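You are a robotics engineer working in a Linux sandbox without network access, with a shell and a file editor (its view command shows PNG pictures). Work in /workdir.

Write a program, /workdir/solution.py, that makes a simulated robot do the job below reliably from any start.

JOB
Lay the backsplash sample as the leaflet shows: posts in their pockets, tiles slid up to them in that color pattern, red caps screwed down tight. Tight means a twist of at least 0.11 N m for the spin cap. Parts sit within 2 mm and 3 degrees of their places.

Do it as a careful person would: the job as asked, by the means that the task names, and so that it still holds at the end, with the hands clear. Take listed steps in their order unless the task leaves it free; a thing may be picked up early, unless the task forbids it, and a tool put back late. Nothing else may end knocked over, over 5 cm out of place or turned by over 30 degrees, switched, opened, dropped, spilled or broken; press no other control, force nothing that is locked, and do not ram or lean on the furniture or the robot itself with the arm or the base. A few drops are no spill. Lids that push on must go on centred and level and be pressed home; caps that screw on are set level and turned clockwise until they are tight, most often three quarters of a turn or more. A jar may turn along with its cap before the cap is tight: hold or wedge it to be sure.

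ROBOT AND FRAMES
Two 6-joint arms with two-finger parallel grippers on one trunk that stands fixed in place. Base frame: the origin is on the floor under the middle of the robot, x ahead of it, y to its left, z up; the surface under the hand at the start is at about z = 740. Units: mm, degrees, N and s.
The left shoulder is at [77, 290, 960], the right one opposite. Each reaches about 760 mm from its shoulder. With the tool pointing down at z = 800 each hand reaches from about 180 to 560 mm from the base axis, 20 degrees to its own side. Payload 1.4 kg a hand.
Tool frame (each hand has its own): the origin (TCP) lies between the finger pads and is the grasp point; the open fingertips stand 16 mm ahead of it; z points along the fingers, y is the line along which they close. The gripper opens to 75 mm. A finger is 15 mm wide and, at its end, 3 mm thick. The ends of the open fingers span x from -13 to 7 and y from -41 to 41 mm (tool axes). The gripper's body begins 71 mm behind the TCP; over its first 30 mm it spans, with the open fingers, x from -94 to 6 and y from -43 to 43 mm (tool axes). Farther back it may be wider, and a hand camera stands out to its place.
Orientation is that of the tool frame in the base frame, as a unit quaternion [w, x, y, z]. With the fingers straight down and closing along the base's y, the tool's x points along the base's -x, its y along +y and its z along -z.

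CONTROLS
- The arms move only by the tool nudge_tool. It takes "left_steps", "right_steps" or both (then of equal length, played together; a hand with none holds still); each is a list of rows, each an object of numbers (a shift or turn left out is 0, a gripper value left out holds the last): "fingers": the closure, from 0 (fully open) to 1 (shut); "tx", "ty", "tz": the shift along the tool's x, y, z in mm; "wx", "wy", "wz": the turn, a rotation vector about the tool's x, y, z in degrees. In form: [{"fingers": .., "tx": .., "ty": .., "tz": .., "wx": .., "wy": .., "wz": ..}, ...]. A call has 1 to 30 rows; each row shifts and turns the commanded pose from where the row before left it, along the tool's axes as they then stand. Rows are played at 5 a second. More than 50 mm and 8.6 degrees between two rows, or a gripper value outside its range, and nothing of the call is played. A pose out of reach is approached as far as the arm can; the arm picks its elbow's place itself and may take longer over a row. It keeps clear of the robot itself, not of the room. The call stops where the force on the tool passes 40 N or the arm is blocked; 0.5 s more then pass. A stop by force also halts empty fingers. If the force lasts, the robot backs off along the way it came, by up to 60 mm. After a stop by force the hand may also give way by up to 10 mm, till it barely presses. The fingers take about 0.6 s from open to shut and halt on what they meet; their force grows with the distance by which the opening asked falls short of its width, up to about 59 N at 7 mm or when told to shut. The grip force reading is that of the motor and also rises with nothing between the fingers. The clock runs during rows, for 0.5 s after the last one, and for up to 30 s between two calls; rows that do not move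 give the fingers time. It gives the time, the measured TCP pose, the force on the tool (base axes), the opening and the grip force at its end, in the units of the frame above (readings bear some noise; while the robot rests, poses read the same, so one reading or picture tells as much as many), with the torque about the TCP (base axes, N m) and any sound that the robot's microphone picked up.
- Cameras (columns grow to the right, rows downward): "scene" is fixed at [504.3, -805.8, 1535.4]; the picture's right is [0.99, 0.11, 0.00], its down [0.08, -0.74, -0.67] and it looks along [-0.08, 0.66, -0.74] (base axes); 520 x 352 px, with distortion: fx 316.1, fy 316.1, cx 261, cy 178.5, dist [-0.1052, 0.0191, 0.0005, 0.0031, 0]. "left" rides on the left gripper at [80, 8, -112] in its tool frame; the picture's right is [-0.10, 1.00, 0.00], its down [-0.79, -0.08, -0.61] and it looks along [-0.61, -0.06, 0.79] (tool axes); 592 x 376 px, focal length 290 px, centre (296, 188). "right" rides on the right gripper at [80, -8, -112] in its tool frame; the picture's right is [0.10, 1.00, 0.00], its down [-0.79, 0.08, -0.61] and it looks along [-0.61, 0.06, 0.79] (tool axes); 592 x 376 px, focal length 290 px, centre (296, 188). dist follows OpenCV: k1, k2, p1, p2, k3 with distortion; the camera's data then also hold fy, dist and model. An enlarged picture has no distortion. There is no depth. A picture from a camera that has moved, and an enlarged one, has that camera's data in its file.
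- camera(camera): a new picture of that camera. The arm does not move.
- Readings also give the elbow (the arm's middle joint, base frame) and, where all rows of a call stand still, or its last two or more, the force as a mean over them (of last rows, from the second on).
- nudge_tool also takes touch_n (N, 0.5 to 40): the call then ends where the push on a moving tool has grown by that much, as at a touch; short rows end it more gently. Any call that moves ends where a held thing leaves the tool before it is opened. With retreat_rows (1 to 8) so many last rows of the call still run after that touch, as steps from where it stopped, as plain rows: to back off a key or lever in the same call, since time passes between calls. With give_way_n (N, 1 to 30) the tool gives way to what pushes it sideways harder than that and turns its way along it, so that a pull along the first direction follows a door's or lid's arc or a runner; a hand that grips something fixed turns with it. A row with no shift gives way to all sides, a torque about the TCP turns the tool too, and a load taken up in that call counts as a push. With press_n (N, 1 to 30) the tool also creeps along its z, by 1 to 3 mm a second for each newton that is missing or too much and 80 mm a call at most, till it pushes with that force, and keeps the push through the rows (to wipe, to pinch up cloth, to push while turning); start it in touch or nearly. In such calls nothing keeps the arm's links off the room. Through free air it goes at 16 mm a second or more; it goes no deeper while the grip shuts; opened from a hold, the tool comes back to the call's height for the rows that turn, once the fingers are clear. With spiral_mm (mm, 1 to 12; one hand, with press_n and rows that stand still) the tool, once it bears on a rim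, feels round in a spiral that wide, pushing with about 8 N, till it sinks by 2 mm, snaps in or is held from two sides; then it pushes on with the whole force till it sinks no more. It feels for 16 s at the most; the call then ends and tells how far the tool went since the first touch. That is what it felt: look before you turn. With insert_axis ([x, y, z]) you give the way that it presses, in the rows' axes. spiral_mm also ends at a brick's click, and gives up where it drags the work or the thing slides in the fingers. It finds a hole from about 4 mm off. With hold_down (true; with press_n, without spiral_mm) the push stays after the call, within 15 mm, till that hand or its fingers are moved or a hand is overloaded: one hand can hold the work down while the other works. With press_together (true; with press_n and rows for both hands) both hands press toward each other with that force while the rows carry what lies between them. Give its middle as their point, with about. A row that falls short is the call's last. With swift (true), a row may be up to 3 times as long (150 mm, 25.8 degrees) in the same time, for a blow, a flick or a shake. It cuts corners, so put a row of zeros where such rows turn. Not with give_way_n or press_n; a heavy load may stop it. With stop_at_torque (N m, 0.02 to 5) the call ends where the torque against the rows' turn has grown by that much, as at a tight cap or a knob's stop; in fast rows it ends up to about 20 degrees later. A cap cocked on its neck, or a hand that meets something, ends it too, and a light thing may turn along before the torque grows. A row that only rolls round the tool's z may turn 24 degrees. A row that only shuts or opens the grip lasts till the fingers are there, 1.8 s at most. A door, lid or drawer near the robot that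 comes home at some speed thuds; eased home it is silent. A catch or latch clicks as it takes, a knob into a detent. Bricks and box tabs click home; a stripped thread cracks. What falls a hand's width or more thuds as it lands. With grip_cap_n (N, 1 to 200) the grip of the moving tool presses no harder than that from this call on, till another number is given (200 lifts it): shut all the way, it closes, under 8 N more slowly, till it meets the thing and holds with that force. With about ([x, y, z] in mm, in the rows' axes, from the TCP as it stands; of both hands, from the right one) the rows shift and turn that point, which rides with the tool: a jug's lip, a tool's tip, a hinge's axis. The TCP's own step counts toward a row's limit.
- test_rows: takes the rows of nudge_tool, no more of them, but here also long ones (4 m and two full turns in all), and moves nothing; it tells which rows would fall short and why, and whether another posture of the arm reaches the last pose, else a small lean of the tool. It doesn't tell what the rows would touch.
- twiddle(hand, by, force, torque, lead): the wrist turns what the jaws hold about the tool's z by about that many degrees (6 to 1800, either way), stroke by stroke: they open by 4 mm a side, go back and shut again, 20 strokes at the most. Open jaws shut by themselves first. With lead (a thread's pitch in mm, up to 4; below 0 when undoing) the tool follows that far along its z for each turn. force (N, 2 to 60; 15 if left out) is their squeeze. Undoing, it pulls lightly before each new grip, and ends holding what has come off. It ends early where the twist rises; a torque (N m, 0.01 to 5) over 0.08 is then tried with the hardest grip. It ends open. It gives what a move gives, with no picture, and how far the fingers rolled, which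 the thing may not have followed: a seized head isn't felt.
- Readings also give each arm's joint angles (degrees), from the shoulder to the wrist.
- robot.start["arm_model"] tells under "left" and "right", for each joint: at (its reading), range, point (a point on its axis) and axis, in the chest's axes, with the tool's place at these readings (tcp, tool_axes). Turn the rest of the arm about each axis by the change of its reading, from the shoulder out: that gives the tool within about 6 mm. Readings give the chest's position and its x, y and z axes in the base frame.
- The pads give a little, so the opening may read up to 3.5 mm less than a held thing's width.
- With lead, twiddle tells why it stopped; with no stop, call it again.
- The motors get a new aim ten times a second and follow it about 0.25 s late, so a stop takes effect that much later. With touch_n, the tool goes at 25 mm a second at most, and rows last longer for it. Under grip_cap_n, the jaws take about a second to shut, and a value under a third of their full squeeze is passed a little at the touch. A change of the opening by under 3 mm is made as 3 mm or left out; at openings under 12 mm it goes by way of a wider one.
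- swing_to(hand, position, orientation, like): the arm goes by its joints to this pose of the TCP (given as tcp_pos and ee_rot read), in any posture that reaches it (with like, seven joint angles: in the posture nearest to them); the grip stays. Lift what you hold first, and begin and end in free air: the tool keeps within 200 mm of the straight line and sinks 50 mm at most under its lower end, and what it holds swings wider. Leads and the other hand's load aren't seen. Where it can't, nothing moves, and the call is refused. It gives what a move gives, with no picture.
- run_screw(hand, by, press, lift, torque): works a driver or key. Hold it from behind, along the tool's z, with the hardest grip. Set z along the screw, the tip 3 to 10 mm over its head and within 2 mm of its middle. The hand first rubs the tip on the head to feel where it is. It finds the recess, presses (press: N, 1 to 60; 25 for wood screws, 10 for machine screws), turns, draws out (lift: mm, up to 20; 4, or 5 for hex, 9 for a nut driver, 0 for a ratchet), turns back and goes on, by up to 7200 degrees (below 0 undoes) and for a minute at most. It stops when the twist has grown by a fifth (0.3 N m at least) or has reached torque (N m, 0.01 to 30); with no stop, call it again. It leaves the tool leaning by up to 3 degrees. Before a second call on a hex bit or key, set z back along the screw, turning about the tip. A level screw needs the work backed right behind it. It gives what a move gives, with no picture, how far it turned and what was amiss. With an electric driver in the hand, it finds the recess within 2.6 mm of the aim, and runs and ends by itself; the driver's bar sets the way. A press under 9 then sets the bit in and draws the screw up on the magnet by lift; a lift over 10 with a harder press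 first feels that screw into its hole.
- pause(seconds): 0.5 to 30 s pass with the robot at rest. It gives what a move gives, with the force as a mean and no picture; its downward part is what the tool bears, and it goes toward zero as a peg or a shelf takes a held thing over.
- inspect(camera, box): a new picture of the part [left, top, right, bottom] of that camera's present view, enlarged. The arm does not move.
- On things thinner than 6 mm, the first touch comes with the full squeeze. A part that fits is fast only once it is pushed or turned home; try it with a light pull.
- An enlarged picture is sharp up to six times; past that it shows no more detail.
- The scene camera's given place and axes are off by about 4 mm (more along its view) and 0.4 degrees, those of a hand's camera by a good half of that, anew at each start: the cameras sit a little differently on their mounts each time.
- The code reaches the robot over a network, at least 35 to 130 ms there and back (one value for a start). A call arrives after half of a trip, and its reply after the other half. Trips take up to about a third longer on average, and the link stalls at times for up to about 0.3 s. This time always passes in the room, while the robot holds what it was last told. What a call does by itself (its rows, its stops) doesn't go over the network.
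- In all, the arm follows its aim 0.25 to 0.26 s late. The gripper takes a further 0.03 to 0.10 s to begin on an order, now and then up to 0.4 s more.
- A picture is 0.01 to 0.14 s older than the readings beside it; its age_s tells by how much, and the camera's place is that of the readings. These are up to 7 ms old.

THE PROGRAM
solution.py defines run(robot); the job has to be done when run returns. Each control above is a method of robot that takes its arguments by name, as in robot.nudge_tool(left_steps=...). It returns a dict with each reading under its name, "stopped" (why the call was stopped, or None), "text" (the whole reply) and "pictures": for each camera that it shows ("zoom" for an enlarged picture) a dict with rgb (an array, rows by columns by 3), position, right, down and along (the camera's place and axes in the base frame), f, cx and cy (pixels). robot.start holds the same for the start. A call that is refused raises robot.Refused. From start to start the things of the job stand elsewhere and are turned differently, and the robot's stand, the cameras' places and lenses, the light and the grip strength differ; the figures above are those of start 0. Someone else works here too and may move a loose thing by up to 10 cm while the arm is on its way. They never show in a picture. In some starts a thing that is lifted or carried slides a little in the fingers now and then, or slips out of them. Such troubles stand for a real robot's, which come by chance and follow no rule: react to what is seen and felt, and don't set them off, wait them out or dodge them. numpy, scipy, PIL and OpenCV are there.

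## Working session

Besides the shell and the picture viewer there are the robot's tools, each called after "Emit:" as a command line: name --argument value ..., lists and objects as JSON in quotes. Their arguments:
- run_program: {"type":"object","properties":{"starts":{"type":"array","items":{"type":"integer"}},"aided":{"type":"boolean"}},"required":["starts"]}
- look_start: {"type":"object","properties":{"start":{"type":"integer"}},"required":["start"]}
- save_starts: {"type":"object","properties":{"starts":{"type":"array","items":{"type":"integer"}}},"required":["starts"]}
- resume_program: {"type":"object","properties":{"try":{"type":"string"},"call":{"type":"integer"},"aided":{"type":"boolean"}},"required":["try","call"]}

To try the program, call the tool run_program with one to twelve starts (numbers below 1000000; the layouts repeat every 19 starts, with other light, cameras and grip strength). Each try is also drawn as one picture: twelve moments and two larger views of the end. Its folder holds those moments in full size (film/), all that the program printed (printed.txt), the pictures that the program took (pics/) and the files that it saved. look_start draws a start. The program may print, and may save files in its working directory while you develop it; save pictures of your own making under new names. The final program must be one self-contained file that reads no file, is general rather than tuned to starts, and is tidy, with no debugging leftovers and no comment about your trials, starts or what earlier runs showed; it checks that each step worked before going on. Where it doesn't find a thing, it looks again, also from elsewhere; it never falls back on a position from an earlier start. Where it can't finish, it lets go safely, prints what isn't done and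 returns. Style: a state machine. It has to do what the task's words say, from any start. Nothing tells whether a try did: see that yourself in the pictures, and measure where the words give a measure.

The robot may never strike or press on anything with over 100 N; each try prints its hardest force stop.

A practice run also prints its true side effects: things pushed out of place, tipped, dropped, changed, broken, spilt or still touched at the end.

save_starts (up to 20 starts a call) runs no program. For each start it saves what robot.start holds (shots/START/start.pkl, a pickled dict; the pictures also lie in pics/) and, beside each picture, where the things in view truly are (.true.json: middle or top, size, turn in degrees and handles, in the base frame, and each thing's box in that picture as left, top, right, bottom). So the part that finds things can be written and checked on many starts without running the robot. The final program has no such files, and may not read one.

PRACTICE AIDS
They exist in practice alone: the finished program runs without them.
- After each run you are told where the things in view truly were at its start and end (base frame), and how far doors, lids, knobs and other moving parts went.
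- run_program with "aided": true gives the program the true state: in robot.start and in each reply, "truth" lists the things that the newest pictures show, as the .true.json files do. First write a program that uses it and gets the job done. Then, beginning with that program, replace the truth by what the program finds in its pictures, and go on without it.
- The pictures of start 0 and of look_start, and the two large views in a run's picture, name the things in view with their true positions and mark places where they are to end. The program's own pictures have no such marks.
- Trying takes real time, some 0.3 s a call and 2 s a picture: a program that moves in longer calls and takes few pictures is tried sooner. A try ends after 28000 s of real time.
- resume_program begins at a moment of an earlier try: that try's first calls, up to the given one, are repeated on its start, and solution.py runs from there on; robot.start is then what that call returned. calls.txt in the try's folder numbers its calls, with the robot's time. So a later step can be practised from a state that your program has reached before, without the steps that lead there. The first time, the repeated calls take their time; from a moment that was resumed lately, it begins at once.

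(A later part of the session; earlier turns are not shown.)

Emit:
run_program --starts '[76,79,80,84,85,91,92,93,94,95,98,105]' --aided true

```text
start 76: the program ran to its end; ended at 796 s after 529 calls; force stops 0; side effects: none; picture: runs/026_start76/film.png
truly, at the start (base frame, mm): tile backer board middle [382.0, -108.0, 749.0], turned -65.0 degrees; green long tile middle [537.0, -436.0, 758.0], turned -94.0 degrees; white long tile middle [542.0, 253.0, 758.0], turned -80.0 degrees; green long tile middle [463.0, 239.0, 758.0], turned -80.0 degrees; white half tile middle [457.0, -431.0, 758.0], turned -94.0 degrees; blue half tile middle [377.0, -426.0, 758.0], turned -94.0 degrees; leveling post middle [307.0, 166.0, 764.0], turned 167.0 degrees; leveling post middle [393.0, -529.0, 761.0], turned 178.0 degrees; spin cap middle [366.0, 299.0, 760.0], turned 40.0 degrees; spin cap middle [281.0, -377.0, 760.0], turned 156.0 degrees; left tile board middle [429.0, 233.0, 747.0], turned -80.0 degrees; right tile board middle [422.0, -429.0, 747.0], turned -94.0 degrees; teal crew t-shirt middle [722.0, 313.0, 784.0], its own corners (two of the hem, then the upper outer ends) [[628.0, 305.0, 743.0], [732.0, 332.0, 742.0], [641.0, 184.0, 752.0], [653.0, 372.0, 741.0]], the middle of its top edge [832.0, 281.0, 744.0], 12% lying open
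truly, at the end (base frame, mm): tile backer board middle [382.0, -107.0, 749.0], turned -65.0 degrees; green long tile middle [358.0, -119.0, 758.0], turned 115.0 degrees; white long tile middle [439.0, -165.0, 758.0], turned -65.0 degrees; green long tile middle [374.0, -27.0, 758.0], turned -66.0 degrees; white half tile middle [310.0, -14.0, 758.0], turned 115.0 degrees; blue half tile middle [406.0, -223.0, 758.0], turned -64.0 degrees; leveling post middle [350.0, -38.0, 768.0], turned 113.0 degrees; spin cap middle [350.0, -38.0, 776.0], turned 49.0 degrees; spin cap middle [415.0, -177.0, 776.0], turned 72.0 degrees; right tile board middle [422.0, -429.0, 747.0], turned -94.0 degrees; left tile board middle [429.0, 233.0, 747.0], turned -80.0 degrees; cold handle middle [494.0, 700.0, 787.0], turned -90.0 degrees; bearing ring middle [590.0, 700.0, 760.0], turned -90.0 degrees
[528] The sample is laid and both caps are tight.
front middle g 0.7 -0.4 z4.0 y0.0; rear right whi 0.3 0.7 z4.0 y0.0; rear left gree 0.5 0.2 z4.0 y-1.0; front left whi -0.1 0.4 z4.0 y0.0; front right bl 0.7 -0.9 z4.0 y1.0; left post 0.3 0.2 z14.0 y-2.0; right post 1.0 0.3 z14.0 y-2.0; left cap 0.3 0.2 z22.0 ; right cap 1.0 0.3 z22.0

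start 79: the program ran to its end; ended at 953 s after 618 calls; force stops 0; side effects: none; picture: runs/026_start79/film.png
truly, at the start (base frame, mm): tile backer board middle [317.0, -153.0, 749.0], turned 99.0 degrees; green long tile middle [498.0, -499.0, 758.0], turned -96.0 degrees; white long tile middle [457.0, 179.0, 758.0], turned -99.0 degrees; green long tile middle [378.0, 192.0, 758.0], turned -99.0 degrees; white half tile middle [419.0, -491.0, 758.0], turned -96.0 degrees; blue half tile middle [339.0, -482.0, 758.0], turned -96.0 degrees; leveling post middle [407.0, -393.0, 762.0], turned -155.0 degrees; spin cap middle [303.0, 233.0, 760.0], turned 152.0 degrees; spin cap middle [418.0, -582.0, 759.0], turned 149.0 degrees; left tile board middle [344.0, 197.0, 747.0], turned -99.0 degrees; right tile board middle [384.0, -487.0, 747.0], turned -96.0 degrees; tile leaflet middle [695.0, -205.0, 873.0], turned -101.0 degrees
truly, at the end (base frame, mm): tile backer board middle [317.0, -153.0, 749.0], turned 99.0 degrees; green long tile middle [343.0, -148.0, 758.0], turned 100.0 degrees; white long tile middle [278.0, -82.0, 758.0], turned -81.0 degrees; green long tile middle [303.0, -232.0, 758.0], turned -81.0 degrees; white half tile middle [362.0, -262.0, 758.0], turned -81.0 degrees; blue half tile middle [324.0, -35.0, 758.0], turned 100.0 degrees; leveling post middle [330.0, -227.0, 768.0], turned 99.0 degrees; leveling post middle [304.0, -77.0, 768.0], turned -83.0 degrees; spin cap middle [304.0, -77.0, 776.0], turned -34.0 degrees; spin cap middle [330.0, -227.0, 776.0], turned -167.0 degrees; right tile board middle [384.0, -487.0, 747.0], turned -96.0 degrees; cold handle middle [444.0, 650.0, 787.0],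 turned -90.0 degrees; left tile board middle [344.0, 197.0, 747.0], turned -99.0 degrees; bearing ring middle [540.0, 650.0, 760.0], turned -90.0 degrees; diverter board middle [550.0, 685.0, 748.0], turned -90.0 degrees; spout cap middle [625.0, 650.0, 771.0], turned -90.0 degrees
[85] The left post does not sit as it should.
[379] Setback in GRASP: the cap is not where it was seen.
[386] No cap is where it was seen.
[617] The sample is laid and both caps are tight.
front middle g 0.9 -0.1 z4.0 y1.0; rear right whi -0.2 1.0 z4.0 y0.0; rear left gree 0.6 -0.2 z4.0 y0.0; front left whi -0.1 -1.0 z4.0 y0.0; front right bl 0.9 1.0 z4.0 y1.0; left post 1.3 -1.3 z14.0 y0.0; right post 0.7 1.0 z14.0 y-2.0; right cap 0.7 1.0 z22.0 ; left cap 1.3 -1.3 z22.0

start 80: the program ran to its end; ended at 1014 s after 691 calls; force stops 0; side effects: none; picture: runs/026_start80/film.png
truly, at the start (base frame, mm): tile backer board middle [534.0, -80.0, 749.0], turned -80.0 degrees; green long tile middle [610.0, -395.0, 758.0], turned -90.0 degrees; white long tile middle [610.0, 242.0, 758.0], turned -99.0 degrees; green long tile middle [531.0, 255.0, 758.0], turned -99.0 degrees; white half tile middle [530.0, -395.0, 758.0], turned -90.0 degrees; blue half tile middle [450.0, -395.0, 758.0], turned -90.0 degrees; leveling post middle [402.0, 180.0, 762.0], turned 149.0 degrees; leveling post middle [501.0, -491.0, 762.0], turned 49.0 degrees; spin cap middle [334.0, 198.0, 759.0], turned -14.0 degrees; spin cap middle [333.0, -479.0, 758.0], turned 137.0 degrees; right tile board middle [495.0, -395.0, 747.0], turned -90.0 degrees; left tile board middle [496.0, 261.0, 747.0], turned -99.0 degrees
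truly, at the end (base frame, mm): tile backer board middle [534.0, -80.0, 749.0], turned -80.0 degrees; green long tile middle [508.0, -85.0, 758.0], turned 100.0 degrees; white long tile middle [573.0, -151.0, 758.0], turned -80.0 degrees; green long tile middle [547.0, 0.0, 758.0], turned 100.0 degrees; white half tile middle [488.0, 29.0, 758.0], turned 99.0 degrees; blue half tile middle [527.0, -197.0, 758.0], turned 100.0 degrees; leveling post middle [521.0, -4.0, 768.0], turned 98.0 degrees; spin cap middle [521.0, -4.0, 776.0], turned 24.0 degrees; spin cap middle [547.0, -154.0, 776.0], turned 135.0 degrees; right tile board middle [495.0, -395.0, 747.0], turned -90.0 degrees; left tile board middle [496.0, 261.0, 747.0], turned -99.0 degrees
[690] The sample is laid and both caps are tight.
front middle g 0.4 -0.1 z4.0 y0.0; rear right whi 0.3 -0.3 z4.0 y0.0; rear left gree -0.1 0.3 z4.0 y0.0; front left whi -0.7 0.0 z4.0 y-1.0; front right bl -0.6 -0.8 z4.0 y0.0; left post -0.7 0.4 z14.0 y-2.0; left cap -0.7 0.4 z22.0 ; right cap -1.3 -0.0 z22.0

start 84: the program ran to its end; ended at 958 s after 614 calls; force stops 0; side effects: none; picture: runs/026_start84/film.png
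truly, at the start (base frame, mm): tile backer board middle [470.0, -111.0, 749.0], turned 103.0 degrees; green long tile middle [647.0, -446.0, 758.0], turned -88.0 degrees; white long tile middle [606.0, 233.0, 758.0], turned -87.0 degrees; green long tile middle [526.0, 228.0, 758.0], turned -87.0 degrees; white half tile middle [567.0, -449.0, 758.0], turned -88.0 degrees; blue half tile middle [487.0, -453.0, 758.0], turned -88.0 degrees; leveling post middle [436.0, 213.0, 764.0], turned 175.0 degrees; leveling post middle [377.0, -524.0, 762.0], turned 24.0 degrees; spin cap middle [346.0, 198.0, 760.0], turned -176.0 degrees; spin cap middle [371.0, -377.0, 759.0], turned -110.0 degrees; right tile board middle [532.0, -451.0, 747.0], turned -88.0 degrees; left tile board middle [491.0, 226.0, 747.0], turned -87.0 degrees; cold handle middle [594.0, 700.0, 787.0], turned -90.0 degrees
truly, at the end (base frame, mm): tile backer board middle [470.0, -111.0, 749.0], turned 103.0 degrees; green long tile middle [496.0, -105.0, 758.0], turned 103.0 degrees; white long tile middle [427.0, -42.0, 758.0], turned -77.0 degrees; green long tile middle [460.0, -192.0, 758.0], turned -78.0 degrees; white half tile middle [522.0, -217.0, 758.0], turned 102.0 degrees; blue half tile middle [471.0, 7.0, 758.0], turned -76.0 degrees; leveling post middle [488.0, -185.0, 768.0], turned 102.0 degrees; spin cap middle [454.0, -36.0, 776.0], turned -176.0 degrees; spin cap middle [488.0, -185.0, 776.0], turned 44.0 degrees; right tile board middle [532.0, -451.0, 747.0], turned -88.0 degrees; left tile board middle [491.0, 226.0, 747.0], turned -87.0 degrees; cold handle middle [594.0, 700.0, 787.0], turned -90.0 degrees
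[322] No green long tile is where it was seen.
[613] The sample is laid and both caps are tight.
front middle g -0.0 -0.3 z4.0 y0.0; rear right whi 0.5 -0.0 z4.0 y0.0; rear left gree -0.3 1.6 z4.0 y-1.0; front left whi -0.4 -0.4 z4.0 y-1.0; front right bl 0.2 -1.1 z4.0 y1.0; left post 0.2 -0.9 z14.0 y-1.0; right cap 0.3 -1.3 z22.0 ; left cap 0.2 -0.9 z22.0

start 85: the program ran to its end; ended at 1132 s after 734 calls; force stops 0; side effects: none; picture: runs/026_start85/film.png
truly, at the start (base frame, mm): tile backer board middle [540.0, -12.0, 749.0], turned -84.0 degrees; green long tile middle [632.0, -314.0, 758.0], turned -69.0 degrees; white long tile middle [616.0, 318.0, 758.0], turned -85.0 degrees; green long tile middle [536.0, 311.0, 758.0], turned -85.0 degrees; white half tile middle [557.0, -343.0, 758.0], turned -69.0 degrees; blue half tile middle [482.0, -371.0, 758.0], turned -69.0 degrees; leveling post middle [415.0, 397.0, 762.0], turned -172.0 degrees; leveling post middle [523.0, -253.0, 762.0], turned -120.0 degrees; spin cap middle [338.0, 301.0, 758.0], turned 74.0 degrees; spin cap middle [568.0, -420.0, 760.0], turned -146.0 degrees; left tile board middle [501.0, 308.0, 747.0], turned -85.0 degrees; right tile board middle [525.0, -355.0, 747.0], turned -69.0 degrees
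truly, at the end (base frame, mm): tile backer board middle [540.0, -12.0, 749.0], turned -84.0 degrees; green long tile middle [513.0, -14.0, 758.0], turned 95.0 degrees; white long tile middle [574.0, -85.0, 758.0], turned -84.0 degrees; green long tile middle [559.0, 67.0, 758.0], turned -84.0 degrees; white half tile middle [502.0, 100.0, 758.0], turned 96.0 degrees; blue half tile middle [525.0, -128.0, 758.0], turned 96.0 degrees; leveling post middle [533.0, 64.0, 768.0], turned -86.0 degrees; leveling post middle [548.0, -88.0, 768.0], turned -87.0 degrees; spin cap middle [533.0, 64.0, 776.0], turned 51.0 degrees; spin cap middle [548.0, -88.0, 776.0], turned -139.0 degrees; left tile board middle [502.0, 308.0, 747.0], turned -85.0 degrees; right tile board middle [524.0, -355.0, 747.0], turned -69.0 degrees
[27] Setback in GRASP: the post is not where it was seen.
[34] No post is where it was seen.
[306] Setback in PUT: the right arm was stopped: stopped in row 5 (right hand): the held thing left the tool; the commanded pose is now the measured one.
[307] The white half tile has left the hand.
[439] The front middle green long tile does not sit as it should.
[733] The sample is laid and both caps are tight.
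front middle g -0.8 -0.7 z4.0 y-1.0; rear right whi -0.2 -0.2 z4.0 y0.0; rear left gree -0.2 0.8 z4.0 y0.0; front left whi -0.8 0.3 z4.0 y0.0; front right bl -0.8 -0.6 z4.0 y0.0; left post 0.1 1.0 z14.0 y-2.0; right post 0.0 0.0 z14.0 y-3.0; left cap 0.1 1.0 z22.0 ; right cap 0.0 0.0 z22.0

start 91: the program ran to its end; ended at 812 s after 538 calls; force stops 0; side effects: none; picture: runs/026_start91/film.png
truly, at the start (base frame, mm): tile backer board middle [448.0, -131.0, 749.0], turned 8.0 degrees; green long tile middle [572.0, -535.0, 758.0], turned -90.0 degrees; white long tile middle [565.0, 195.0, 758.0], turned -73.0 degrees; green long tile middle [488.0, 172.0, 758.0], turned -73.0 degrees; white half tile middle [492.0, -535.0, 758.0], turned -90.0 degrees; blue half tile middle [412.0, -534.0, 758.0], turned -90.0 degrees; leveling post middle [362.0, 220.0, 764.0], turned 153.0 degrees; leveling post middle [353.0, -432.0, 761.0], turned -2.0 degrees; spin cap middle [443.0, 63.0, 759.0], turned -158.0 degrees; spin cap middle [344.0, -594.0, 760.0], turned -34.0 degrees; right tile board middle [457.0, -535.0, 747.0], turned -90.0 degrees; cold handle middle [544.0, 650.0, 787.0], turned -90.0 degrees; left tile board middle [455.0, 161.0, 747.0], turned -73.0 degrees; knurled bonnet nut middle [550.0, 733.0, 766.0], turned -90.0 degrees
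truly, at the end (base frame, mm): tile backer board middle [448.0, -131.0, 749.0], turned 8.0 degrees; green long tile middle [452.0, -158.0, 758.0], turned 8.0 degrees; white long tile middle [521.0, -95.0, 758.0], turned 8.0 degrees; green long tile middle [370.0, -115.0, 758.0], turned 8.0 degrees; white half tile middle [338.0, -172.0, 758.0], turned 7.0 degrees; blue half tile middle [566.0, -143.0, 758.0], turned 8.0 degrees; leveling post middle [372.0, -142.0, 768.0], turned 7.0 degrees; leveling post middle [524.0, -121.0, 768.0], turned 6.0 degrees; spin cap middle [524.0, -121.0, 776.0], turned 175.0 degrees; spin cap middle [372.0, -142.0, 776.0], turned 95.0 degrees; right tile board middle [457.0, -535.0, 747.0], turned -90.0 degrees; cold handle middle [544.0, 650.0, 787.0], turned -90.0 degrees; left tile board middle [455.0, 161.0, 747.0], turned -73.0 degrees; knurled bonnet nut middle [550.0, 733.0, 766.0], turned -90.0 degrees
[537] The sample is laid and both caps are tight.
front middle g 0.2 -0.9 z4.0 y0.0; rear right whi 0.9 -0.9 z4.0 y0.0; rear left gree 1.4 0.3 z4.0 y0.0; front left whi -0.0 1.1 z4.0 y-1.0; front right bl 0.6 -1.9 z4.0 y0.0; left post -0.4 -0.3 z14.0 y-1.0; right post 0.3 -0.7 z14.0 y-2.0; right cap 0.3 -0.7 z22.0 ; left cap -0.4 -0.3 z22.0

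start 92: the program ran to its end; ended at 883 s after 573 calls; force stops 0; side effects: none; picture: runs/026_start92/film.png
truly, at the start (base frame, mm): tile backer board middle [447.0, -44.0, 749.0], turned -13.0 degrees; green long tile middle [605.0, -472.0, 758.0], turned -81.0 degrees; white long tile middle [594.0, 258.0, 758.0], turned -99.0 degrees; green long tile middle [515.0, 271.0, 758.0], turned -99.0 degrees; white half tile middle [526.0, -485.0, 758.0], turned -81.0 degrees; blue half tile middle [447.0, -498.0, 758.0], turned -81.0 degrees; leveling post middle [302.0, 287.0, 758.0], turned -47.0 degrees; leveling post middle [349.0, -513.0, 764.0], turned 177.0 degrees; spin cap middle [382.0, 301.0, 760.0], turned 174.0 degrees; spin cap middle [290.0, -367.0, 755.0], turned 21.0 degrees; right tile board middle [492.0, -491.0, 747.0], turned -81.0 degrees; left tile board middle [480.0, 277.0, 747.0], turned -99.0 degrees; cold handle middle [544.0, 700.0, 787.0], turned -90.0 degrees
truly, at the end (base frame, mm): tile backer board middle [447.0, -44.0, 749.0], turned -13.0 degrees; green long tile middle [440.0, -70.0, 758.0], turned 167.0 degrees; white long tile middle [527.0, -36.0, 758.0], turned 167.0 degrees; green long tile middle [378.0, -1.0, 758.0], turned 167.0 degrees; white half tile middle [329.0, -44.0, 758.0], turned -13.0 degrees; blue half tile middle [552.0, -96.0, 758.0], turned -12.0 degrees; leveling post middle [372.0, -27.0, 768.0], turned -15.0 degrees; spin cap middle [372.0, -27.0, 776.0], turned -129.0 degrees; spin cap middle [522.0, -61.0, 776.0], turned 80.0 degrees; right tile board middle [492.0, -491.0, 747.0], turned -81.0 degrees; left tile board middle [480.0, 277.0, 747.0], turned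 -99.0 degrees; cold handle middle [544.0, 700.0, 787.0], turned -90.0 degrees
[204] Setback in PUT: the right arm was stopped: stopped in row 6 (right hand): the held thing left the tool; the commanded pose is now the measured one.
[205] The blue half tile has left the hand.
[572] The sample is laid and both caps are tight.
front middle g -1.0 -0.5 z4.0 y0.0; rear right whi -0.3 -0.6 z4.0 y0.0; rear left gree -0.5 -0.0 z4.0 y0.0; front left whi -0.4 -0.1 z4.0 y0.0; front right bl -0.6 -0.6 z4.0 y1.0; left post -0.5 -0.3 z14.0 y-2.0; right post 0.5 0.3 z14.0 y0.0; left cap -0.5 -0.3 z22.0 ; right cap 0.5 0.3 z22.0

start 93: the program ran to its end; ended at 1105 s after 740 calls; force stops 0; side effects: none; picture: runs/026_start93/film.png
truly, at the start (base frame, mm): tile backer board middle [531.0, -48.0, 749.0], turned -99.0 degrees; green long tile middle [617.0, -400.0, 758.0], turned -99.0 degrees; white long tile middle [610.0, 255.0, 758.0], turned -90.0 degrees; green long tile middle [530.0, 255.0, 758.0], turned -90.0 degrees; white half tile middle [538.0, -387.0, 758.0], turned -99.0 degrees; blue half tile middle [459.0, -374.0, 758.0], turned -99.0 degrees; leveling post middle [456.0, 249.0, 764.0], turned -62.0 degrees; leveling post middle [392.0, -466.0, 761.0], turned -122.0 degrees; spin cap middle [361.0, 353.0, 758.0], turned 77.0 degrees; spin cap middle [432.0, -295.0, 760.0], turned 67.0 degrees; right tile board middle [504.0, -381.0, 747.0], turned -99.0 degrees; left tile board middle [495.0, 255.0, 747.0], turned -90.0 degrees
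truly, at the end (base frame, mm): tile backer board middle [531.0, -48.0, 749.0], turned -99.0 degrees; green long tile middle [505.0, -44.0, 758.0], turned 82.0 degrees; white long tile middle [547.0, -128.0, 758.0], turned -99.0 degrees; green long tile middle [569.0, 23.0, 758.0], turned -99.0 degrees; white half tile middle [522.0, 69.0, 758.0], turned 81.0 degrees; blue half tile middle [488.0, -158.0, 758.0], turned 82.0 degrees; leveling post middle [520.0, -124.0, 768.0], turned 79.0 degrees; spin cap middle [543.0, 27.0, 776.0], turned 90.0 degrees; spin cap middle [520.0, -124.0, 776.0], turned -94.0 degrees; right tile board middle [504.0, -381.0, 747.0], turned -99.0 degrees; left tile board middle [495.0, 255.0, 747.0], turned -90.0 degrees
[739] The sample is laid and both caps are tight.
front middle g 0.1 0.1 z4.0 y1.0; rear right whi 0.1 1.9 z4.0 y0.0; rear left gree 0.3 0.0 z4.0 y0.0; front left whi 0.4 -0.8 z4.0 y0.0; front right bl 0.8 1.1 z4.0 y1.0; right post 0.4 1.0 z14.0 y-2.0; left cap 0.4 0.1 z22.0 ; right cap 0.4 1.0 z22.0

start 94: the program ran to its end; ended at 947 s after 629 calls; force stops 0; side effects: none; picture: runs/026_start94/film.png
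truly, at the start (base frame, mm): tile backer board middle [465.0, -118.0, 749.0], turned 85.0 degrees; green long tile middle [584.0, -487.0, 758.0], turned -95.0 degrees; white long tile middle [611.0, 225.0, 758.0], turned -91.0 degrees; green long tile middle [531.0, 226.0, 758.0], turned -91.0 degrees; white half tile middle [505.0, -480.0, 758.0], turned -95.0 degrees; blue half tile middle [425.0, -473.0, 758.0], turned -95.0 degrees; leveling post middle [332.0, 117.0, 758.0], turned 116.0 degrees; leveling post middle [379.0, -543.0, 764.0], turned 113.0 degrees; spin cap middle [439.0, 207.0, 760.0], turned 160.0 degrees; spin cap middle [439.0, -383.0, 760.0], turned -82.0 degrees; right tile board middle [470.0, -477.0, 747.0], turned -95.0 degrees; left tile board middle [496.0, 226.0, 747.0], turned -91.0 degrees; cold handle middle [594.0, 700.0, 787.0], turned -90.0 degrees
truly, at the end (base frame, mm): tile backer board middle [465.0, -118.0, 749.0], turned 85.0 degrees; green long tile middle [491.0, -120.0, 758.0], turned 85.0 degrees; white long tile middle [445.0, -40.0, 758.0], turned -95.0 degrees; green long tile middle [430.0, -192.0, 758.0], turned -96.0 degrees; white half tile middle [482.0, -234.0, 758.0], turned 85.0 degrees; blue half tile middle [501.0, -6.0, 758.0], turned 86.0 degrees; leveling post middle [459.0, -193.0, 768.0], turned 84.0 degrees; spin cap middle [471.0, -42.0, 776.0], turned 48.0 degrees; spin cap middle [459.0, -193.0, 776.0], turned -51.0 degrees; right tile board middle [470.0, -477.0, 747.0], turned -95.0 degrees; left tile board middle [496.0, 226.0, 747.0], turned -91.0 degrees; cold handle middle [594.0, 700.0, 787.0], turned -90.0 degrees
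[628] The sample is laid and both caps are tight.
front middle g 0.3 0.3 z4.0 y0.0; rear right whi -0.4 0.3 z4.0 y0.0; rear left gree -0.4 2.0 z4.0 y-1.0; front left whi 0.5 -0.6 z4.0 y0.0; front right bl 0.1 0.3 z4.0 y1.0; left post 1.2 -0.6 z14.0 y-1.0; right cap -0.2 0.6 z22.0 ; left cap 1.2 -0.6 z22.0

start 95: the program ran to its end; ended at 892 s after 576 calls; force stops 0; side effects: none; picture: runs/026_start95/film.png
truly, at the start (base frame, mm): tile backer board middle [382.0, -108.0, 749.0], turned -65.0 degrees; green long tile middle [537.0, -436.0, 758.0], turned -94.0 degrees; white long tile middle [542.0, 253.0, 758.0], turned -80.0 degrees; green long tile middle [463.0, 239.0, 758.0], turned -80.0 degrees; white half tile middle [457.0, -431.0, 758.0], turned -94.0 degrees; blue half tile middle [377.0, -426.0, 758.0], turned -94.0 degrees; leveling post middle [307.0, 166.0, 764.0], turned 167.0 degrees; leveling post middle [393.0, -529.0, 761.0], turned 178.0 degrees; spin cap middle [366.0, 299.0, 760.0], turned 40.0 degrees; spin cap middle [281.0, -377.0, 760.0], turned 156.0 degrees; right tile board middle [422.0, -429.0, 747.0], turned -94.0 degrees; left tile board middle [429.0, 233.0, 747.0], turned -80.0 degrees
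truly, at the end (base frame, mm): tile backer board middle [382.0, -108.0, 749.0], turned -65.0 degrees; green long tile middle [358.0, -118.0, 758.0], turned 115.0 degrees; white long tile middle [439.0, -166.0, 758.0], turned -65.0 degrees; green long tile middle [374.0, -27.0, 758.0], turned -65.0 degrees; white half tile middle [310.0, -14.0, 758.0], turned 115.0 degrees; blue half tile middle [407.0, -222.0, 758.0], turned -64.0 degrees; leveling post middle [350.0, -38.0, 768.0], turned 113.0 degrees; spin cap middle [350.0, -38.0, 776.0], turned 47.0 degrees; spin cap middle [415.0, -177.0, 776.0], turned 83.0 degrees; right tile board middle [422.0, -429.0, 747.0], turned -94.0 degrees; left tile board middle [429.0, 233.0, 747.0], turned -80.0 degrees; cold handle middle [494.0, 700.0, 787.0], turned -90.0 degrees; bearing ring middle [590.0, 700.0, 760.0], turned -90.0 degrees
[143] Setback in PUT: the white long tile is not in the hand as it was taken.
[148] Setback in PUT: the white long tile is not in the hand as it was taken.
[153] Setback in PUT: the white long tile is not in the hand as it was taken.
[170] Setback in PUT: the left arm was stopped: stopped in row 5 (left hand): the held thing left the tool; the commanded pose is now the measured one.
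[171] The white long tile has left the hand.
[575] The sample is laid and both caps are tight.
front middle g -1.1 0.4 z4.0 y0.0; rear right whi 0.3 0.7 z4.0 y0.0; rear left gree -0.4 0.6 z4.0 y0.0; front left whi -1.0 0.9 z4.0 y0.0; front right bl -0.7 0.9 z4.0 y1.0; left post -0.6 0.6 z14.0 y-2.0; right post 0.1 0.7 z14.0 y-2.0; left cap -0.6 0.6 z22.0 ; right cap 0.1 0.7 z22.0

start 98: the program ran to its end; ended at 885 s after 564 calls; force stops 0; side effects: none; picture: runs/026_start98/film.png
truly, at the start (base frame, mm): tile backer board middle [317.0, -152.0, 749.0], turned 99.0 degrees; green long tile middle [499.0, -499.0, 758.0], turned -96.0 degrees; white long tile middle [457.0, 179.0, 758.0], turned -99.0 degrees; green long tile middle [378.0, 192.0, 758.0], turned -99.0 degrees; white half tile middle [419.0, -490.0, 758.0], turned -96.0 degrees; blue half tile middle [339.0, -482.0, 758.0], turned -96.0 degrees; leveling post middle [197.0, 212.0, 764.0], turned -6.0 degrees; leveling post middle [407.0, -393.0, 762.0], turned -155.0 degrees; spin cap middle [303.0, 233.0, 760.0], turned 152.0 degrees; spin cap middle [418.0, -582.0, 759.0], turned 149.0 degrees; left tile board middle [344.0, 197.0, 747.0], turned -99.0 degrees; right tile board middle [384.0, -487.0, 747.0], turned -96.0 degrees; teal crew t-shirt middle [672.0, 263.0, 784.0], its own corners (two of the hem, then the upper outer ends) [[578.0, 255.0, 743.0], [682.0, 282.0, 742.0], [591.0, 134.0, 752.0], [603.0, 323.0, 741.0]], the middle of its top edge [782.0, 231.0, 744.0], 12% lying open
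truly, at the end (base frame, mm): tile backer board middle [319.0, -153.0, 749.0], turned 100.0 degrees; green long tile middle [345.0, -149.0, 758.0], turned 100.0 degrees; white long tile middle [279.0, -83.0, 758.0], turned -81.0 degrees; green long tile middle [305.0, -233.0, 758.0], turned -80.0 degrees; white half tile middle [365.0, -262.0, 758.0], turned -80.0 degrees; blue half tile middle [325.0, -36.0, 758.0], turned 101.0 degrees; leveling post middle [332.0, -228.0, 768.0], turned -82.0 degrees; leveling post middle [305.0, -77.0, 768.0], turned -81.0 degrees; spin cap middle [305.0, -77.0, 776.0], turned -20.0 degrees; spin cap middle [332.0, -228.0, 776.0], turned -173.0 degrees; right tile board middle [384.0, -487.0, 747.0], turned -96.0 degrees; left tile board middle [344.0, 197.0, 747.0], turned -99.0 degrees
[27] Setback in GRASP: the post is not where it was seen.
[563] The sample is laid and both caps are tight.
front middle g -0.6 0.1 z4.0 y0.0; rear right whi -0.5 0.8 z4.0 y-1.0; rear left gree 0.0 1.3 z4.0 y0.0; front left whi -0.7 0.0 z4.0 y0.0; front right bl -0.4 0.2 z4.0 y1.0; left post 0.3 0.2 z14.0 y-2.0; right post 0.9 0.6 z14.0 y-1.0; right cap 0.9 0.6 z22.0 ; left cap 0.3 0.2 z22.0

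start 105: the program ran to its end; ended at 1039 s after 737 calls; force stops 0; side effects: none; picture: runs/026_start105/film.png
truly, at the start (base frame, mm): tile backer board middle [545.0, -120.0, 749.0], turned 91.0 degrees; green long tile middle [600.0, -473.0, 758.0], turned -98.0 degrees; white long tile middle [653.0, 188.0, 758.0], turned -92.0 degrees; green long tile middle [574.0, 191.0, 758.0], turned -92.0 degrees; white half tile middle [520.0, -463.0, 758.0], turned -98.0 degrees; blue half tile middle [441.0, -452.0, 758.0], turned -98.0 degrees; leveling post middle [442.0, 276.0, 764.0], turned 15.0 degrees; leveling post middle [353.0, -421.0, 764.0], turned 127.0 degrees; spin cap middle [506.0, 271.0, 760.0], turned 156.0 degrees; spin cap middle [457.0, -537.0, 760.0], turned -176.0 degrees; right tile board middle [486.0, -458.0, 747.0], turned -98.0 degrees; left tile board middle [539.0, 193.0, 747.0], turned -92.0 degrees
truly, at the end (base frame, mm): tile backer board middle [545.0, -120.0, 749.0], turned 91.0 degrees; green long tile middle [572.0, -119.0, 758.0], turned 91.0 degrees; white long tile middle [515.0, -44.0, 758.0], turned -90.0 degrees; green long tile middle [520.0, -197.0, 758.0], turned -89.0 degrees; white half tile middle [574.0, -234.0, 758.0], turned -89.0 degrees; blue half tile middle [570.0, -5.0, 758.0], turned 92.0 degrees; leveling post middle [545.0, -43.0, 768.0], turned -89.0 degrees; spin cap middle [545.0, -43.0, 776.0], turned 62.0 degrees; spin cap middle [547.0, -197.0, 776.0], turned -3.0 degrees; right tile board middle [486.0, -458.0, 747.0], turned -98.0 degrees; left tile board middle [539.0, 193.0, 747.0], turned -92.0 degrees
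[84] The right post does not sit as it should.
[392] Setback in PUT: the right hand stays 8 mm from its aim.
[613] Setback in SCREW: the right arm was stopped: stopped in row 1 (right hand): the held thing left the tool; the commanded pose is now the measured one.
[628] Setback in SCREW: the fingers closed to 35.7 mm on the cap.
[736] The sample is laid and both caps are tight.
front middle g 0.5 -0.6 z4.0 y0.0; rear right whi 0.1 2.3 z4.0 y-1.0; rear left gree -0.2 -0.1 z4.0 y0.0; front left whi 0.1 -0.6 z4.0 y0.0; front right bl -0.1 -0.6 z4.0 y1.0; right post 0.6 -1.3 z14.0 y0.0; right cap 0.6 -1.3 z22.0 ; left cap -0.6 -0.7 z22.0
```

```bash
cd /workdir && for s in 105 94 93 84 91; do echo == $s; grep -h "MEASURE.*tile\|TRUTH" runs/026_start$s/log.txt | cut -c1-250; done
```

```text
== 105
[190 242s]  MEASURE rear left green long tile [ 0.6 21.3 -1.  -0.8  0.1  0. ]
[204 260s]  MEASURE rear left green long tile [ 0.  -0.5 -1.  -0.6 -0.  -0.1]
[260 331s]  MEASURE rear right white long tile [ 0.1 22.9 -0.6 -0.3 -0.   0.6]
[274 349s]  MEASURE rear right white long tile [ 0.8 -0.2  0.1  0.2  0.1  0.1]
[308 400s]  MEASURE front right blue half tile [ -0.2 -25.8  -1.7   2.1  -0.3   1.1]
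[321 418s]  MEASURE front right blue half tile [ 1.9 -2.9 -2.7  1.2 -0.3  0.7]
[347 456s]  MEASURE front left white half tile [  0.2 -25.1  -1.9   0.1  -0.2   0.6]
[360 473s]  MEASURE front left white half tile [ 0.7  0.3 -0.6 -0.2  0.6 -0.2]
[419 553s]  MEASURE front middle green long tile [ -0.3 -20.9  -1.1  -0.8  -0.1  -0. ]
[431 569s]  MEASURE front middle green long tile [ 0.4  0.7 -0.2  0.8  0.  -0. ]
[737 1039s] TRUTH front middle g 0.5 -0.6 z4.0 y0.0; rear right whi 0.1 2.3 z4.0 y-1.0; rear left gree -0.2 -0.1 z4.0 y0.0; front left whi 0.1 -0.6 z4.0 y0.0; front right bl -0.1 -0.6 z4.0 y1.0; right post 0.6 -1.3 z14.0 y0.0; right cap 0.6 -1.3 z22.
== 94
[177 241s]  MEASURE rear left green long tile [ 0.5 20.8 -1.1 -1.2  0.   0.1]
[191 258s]  MEASURE rear left green long tile [-0.4 -0.3 -0.6 -0.4  0.1  0.1]
[237 322s]  MEASURE rear right white long tile [-0.5 20.8 -0.  -2.4 -0.   0.2]
[249 337s]  MEASURE rear right white long tile [ 0.7 -1.2  0.8  0.4  0.3  0. ]
[282 389s]  MEASURE front right blue half tile [ -0.6 -23.2  -1.3  -1.1   0.1  -0.3]
[295 406s]  MEASURE front right blue half tile [-0.7  0.4 -1.3  0.3 -1.8  0.1]
[328 458s]  MEASURE front left white half tile [  0.4 -22.4  -1.1  -1.4  -0.5   0.6]
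[341 474s]  MEASURE front left white half tile [ 0.4  0.1 -0.4  0.3  1.1 -0. ]
[390 545s]  MEASURE front middle green long tile [ -0.7 -22.   -0.8  -0.4   0.1  -0.3]
[403 562s]  MEASURE front middle green long tile [ 0.7  0.3 -0.2  0.1 -0.1 -0. ]
[629 947s] TRUTH front middle g 0.3 0.3 z4.0 y0.0; rear right whi -0.4 0.3 z4.0 y0.0; rear left gree -0.4 2.0 z4.0 y-1.0; front left whi 0.5 -0.6 z4.0 y0.0; front right bl 0.1 0.3 z4.0 y1.0; left post 1.2 -0.6 z14.0 y-1.0; right cap -0.2 0.6 z22.0 ; 
== 93
[154 217s]  MEASURE rear left green long tile [ 0.2 23.8 -1.   1.5 -0.2 -1. ]
[168 236s]  MEASURE rear left green long tile [ 0.1  4.3 -1.1 -0.5 -0.6  0.6]
[180 251s]  MEASURE rear left green long tile [-0.1  0.1 -0.9 -0.5 -0.5 -0.5]
[248 343s]  MEASURE rear right white long tile [-0.6 21.7 -0.3  2.5  0.1  0.1]
[262 361s]  MEASURE rear right white long tile [ 0.5 -0.8 -0.4  0.2  0.1  0.1]
[290 409s]  MEASURE front right blue half tile [ -0.4 -20.5  -2.1   1.3   0.2  -0. ]
[303 426s]  MEASURE front right blue half tile [ 0.3  0.5 -1.2 -0.2 -1.1  0.1]
[370 519s]  MEASURE front left white half tile [ -0.  -21.2  -1.6   0.8   0.1  -0.4]
[382 535s]  MEASURE front left white half tile [-0.2  0.4 -0.6  0.4  0.5  0.1]
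[426 605s]  MEASURE front middle green long tile [  0.3 -19.7  -0.9   1.2  -0.1   0.3]
[439 622s]  MEASURE front middle green long tile [ 1.3 -0.8  0.8  0.1 -0.1 -0.6]
[740 1105s] TRUTH front middle g 0.1 0.1 z4.0 y1.0; rear right whi 0.1 1.9 z4.0 y0.0; rear left gree 0.3 0.0 z4.0 y0.0; front left whi 0.4 -0.8 z4.0 y0.0; front right bl 0.8 1.1 z4.0 y1.0; right post 0.4 1.0 z14.0 y-2.0; left cap 0.4 0.1 z22.0 ; righ
== 84
[155 223s]  MEASURE rear left green long tile [ 0.5 22.2 -0.6 -0.6 -0.1  0. ]
[169 242s]  MEASURE rear left green long tile [ 0.3 -0.5 -0.9  0.   0.1  0. ]
[210 304s]  MEASURE rear right white long tile [ 0.3 22.6 -0.3 -0.3 -0.2  0.1]
[222 320s]  MEASURE rear right white long tile [ 0.9 -0.7  0.2  0.2  0.5  0. ]
[255 368s]  MEASURE front right blue half tile [ -1.1 -22.8  -0.2  -1.1  -0.3   0.4]
[268 386s]  MEASURE front right blue half tile [ 1.2  0.4 -0.9 -0.   0.5 -0.2]
[294 427s]  MEASURE front left white half tile [  0.4 -23.   -0.9  -0.5  -0.   -0.1]
[306 443s]  MEASURE front left white half tile [ 0.1 -0.2 -0.8  0.6  0.5 -0.1]
[366 534s]  MEASURE front middle green long tile [ -0.  -23.   -0.7  -0.4   0.1   0.1]
[379 552s]  MEASURE front middle green long tile [ 0.6 -0.1 -0.7 -0.2  0.4 -0. ]
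[614 957s] TRUTH front middle g -0.0 -0.3 z4.0 y0.0; rear right whi 0.5 -0.0 z4.0 y0.0; rear left gree -0.3 1.6 z4.0 y-1.0; front left whi -0.4 -0.4 z4.0 y-1.0; front right bl 0.2 -1.1 z4.0 y1.0; left post 0.2 -0.9 z14.0 y-1.0; right cap 0.3 -1.3 z22
== 91
[137 184s]  MEASURE rear left green long tile [-0.  19.6 -1.6 -1.1 -0.3 -0. ]
[150 201s]  MEASURE rear left green long tile [ 0.9 -0.3 -1.5  0.1 -0.2  0.1]
[182 243s]  MEASURE rear right white long tile [ 0.8 22.2 -0.2 -0.3  0.  -0.2]
[196 262s]  MEASURE rear right white long tile [-0.2 -1.2 -0.3  0.2 -0.1  0.2]
[223 303s]  MEASURE front right blue half tile [  0.1 -22.9  -0.    1.3   0.9   0.9]
[235 318s]  MEASURE front right blue half tile [ 0.8  0.4 -2.1  0.8 -2.   0.5]
[261 356s]  MEASURE front left white half tile [  0.  -20.4  -2.2   1.2  -0.3   0.1]
[273 372s]  MEASURE front left white half tile [ 0.   0.1 -0.3  0.2  1.2  0.1]
[310 426s]  MEASURE front middle green long tile [ -0.5 -22.   -1.2   0.3  -0.2  -0. ]
[323 442s]  MEASURE front middle green long tile [ 0.2  0.1 -1.2 -0.7  0.1  0.1]
[538 812s] TRUTH front middle g 0.2 -0.9 z4.0 y0.0; rear right whi 0.9 -0.9 z4.0 y0.0; rear left gree 1.4 0.3 z4.0 y0.0; front left whi -0.0 1.1 z4.0 y-1.0; front right bl 0.6 -1.9 z4.0 y0.0; left post -0.4 -0.3 z14.0 y-1.0; right post 0.3 -0.7 z14.0
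```

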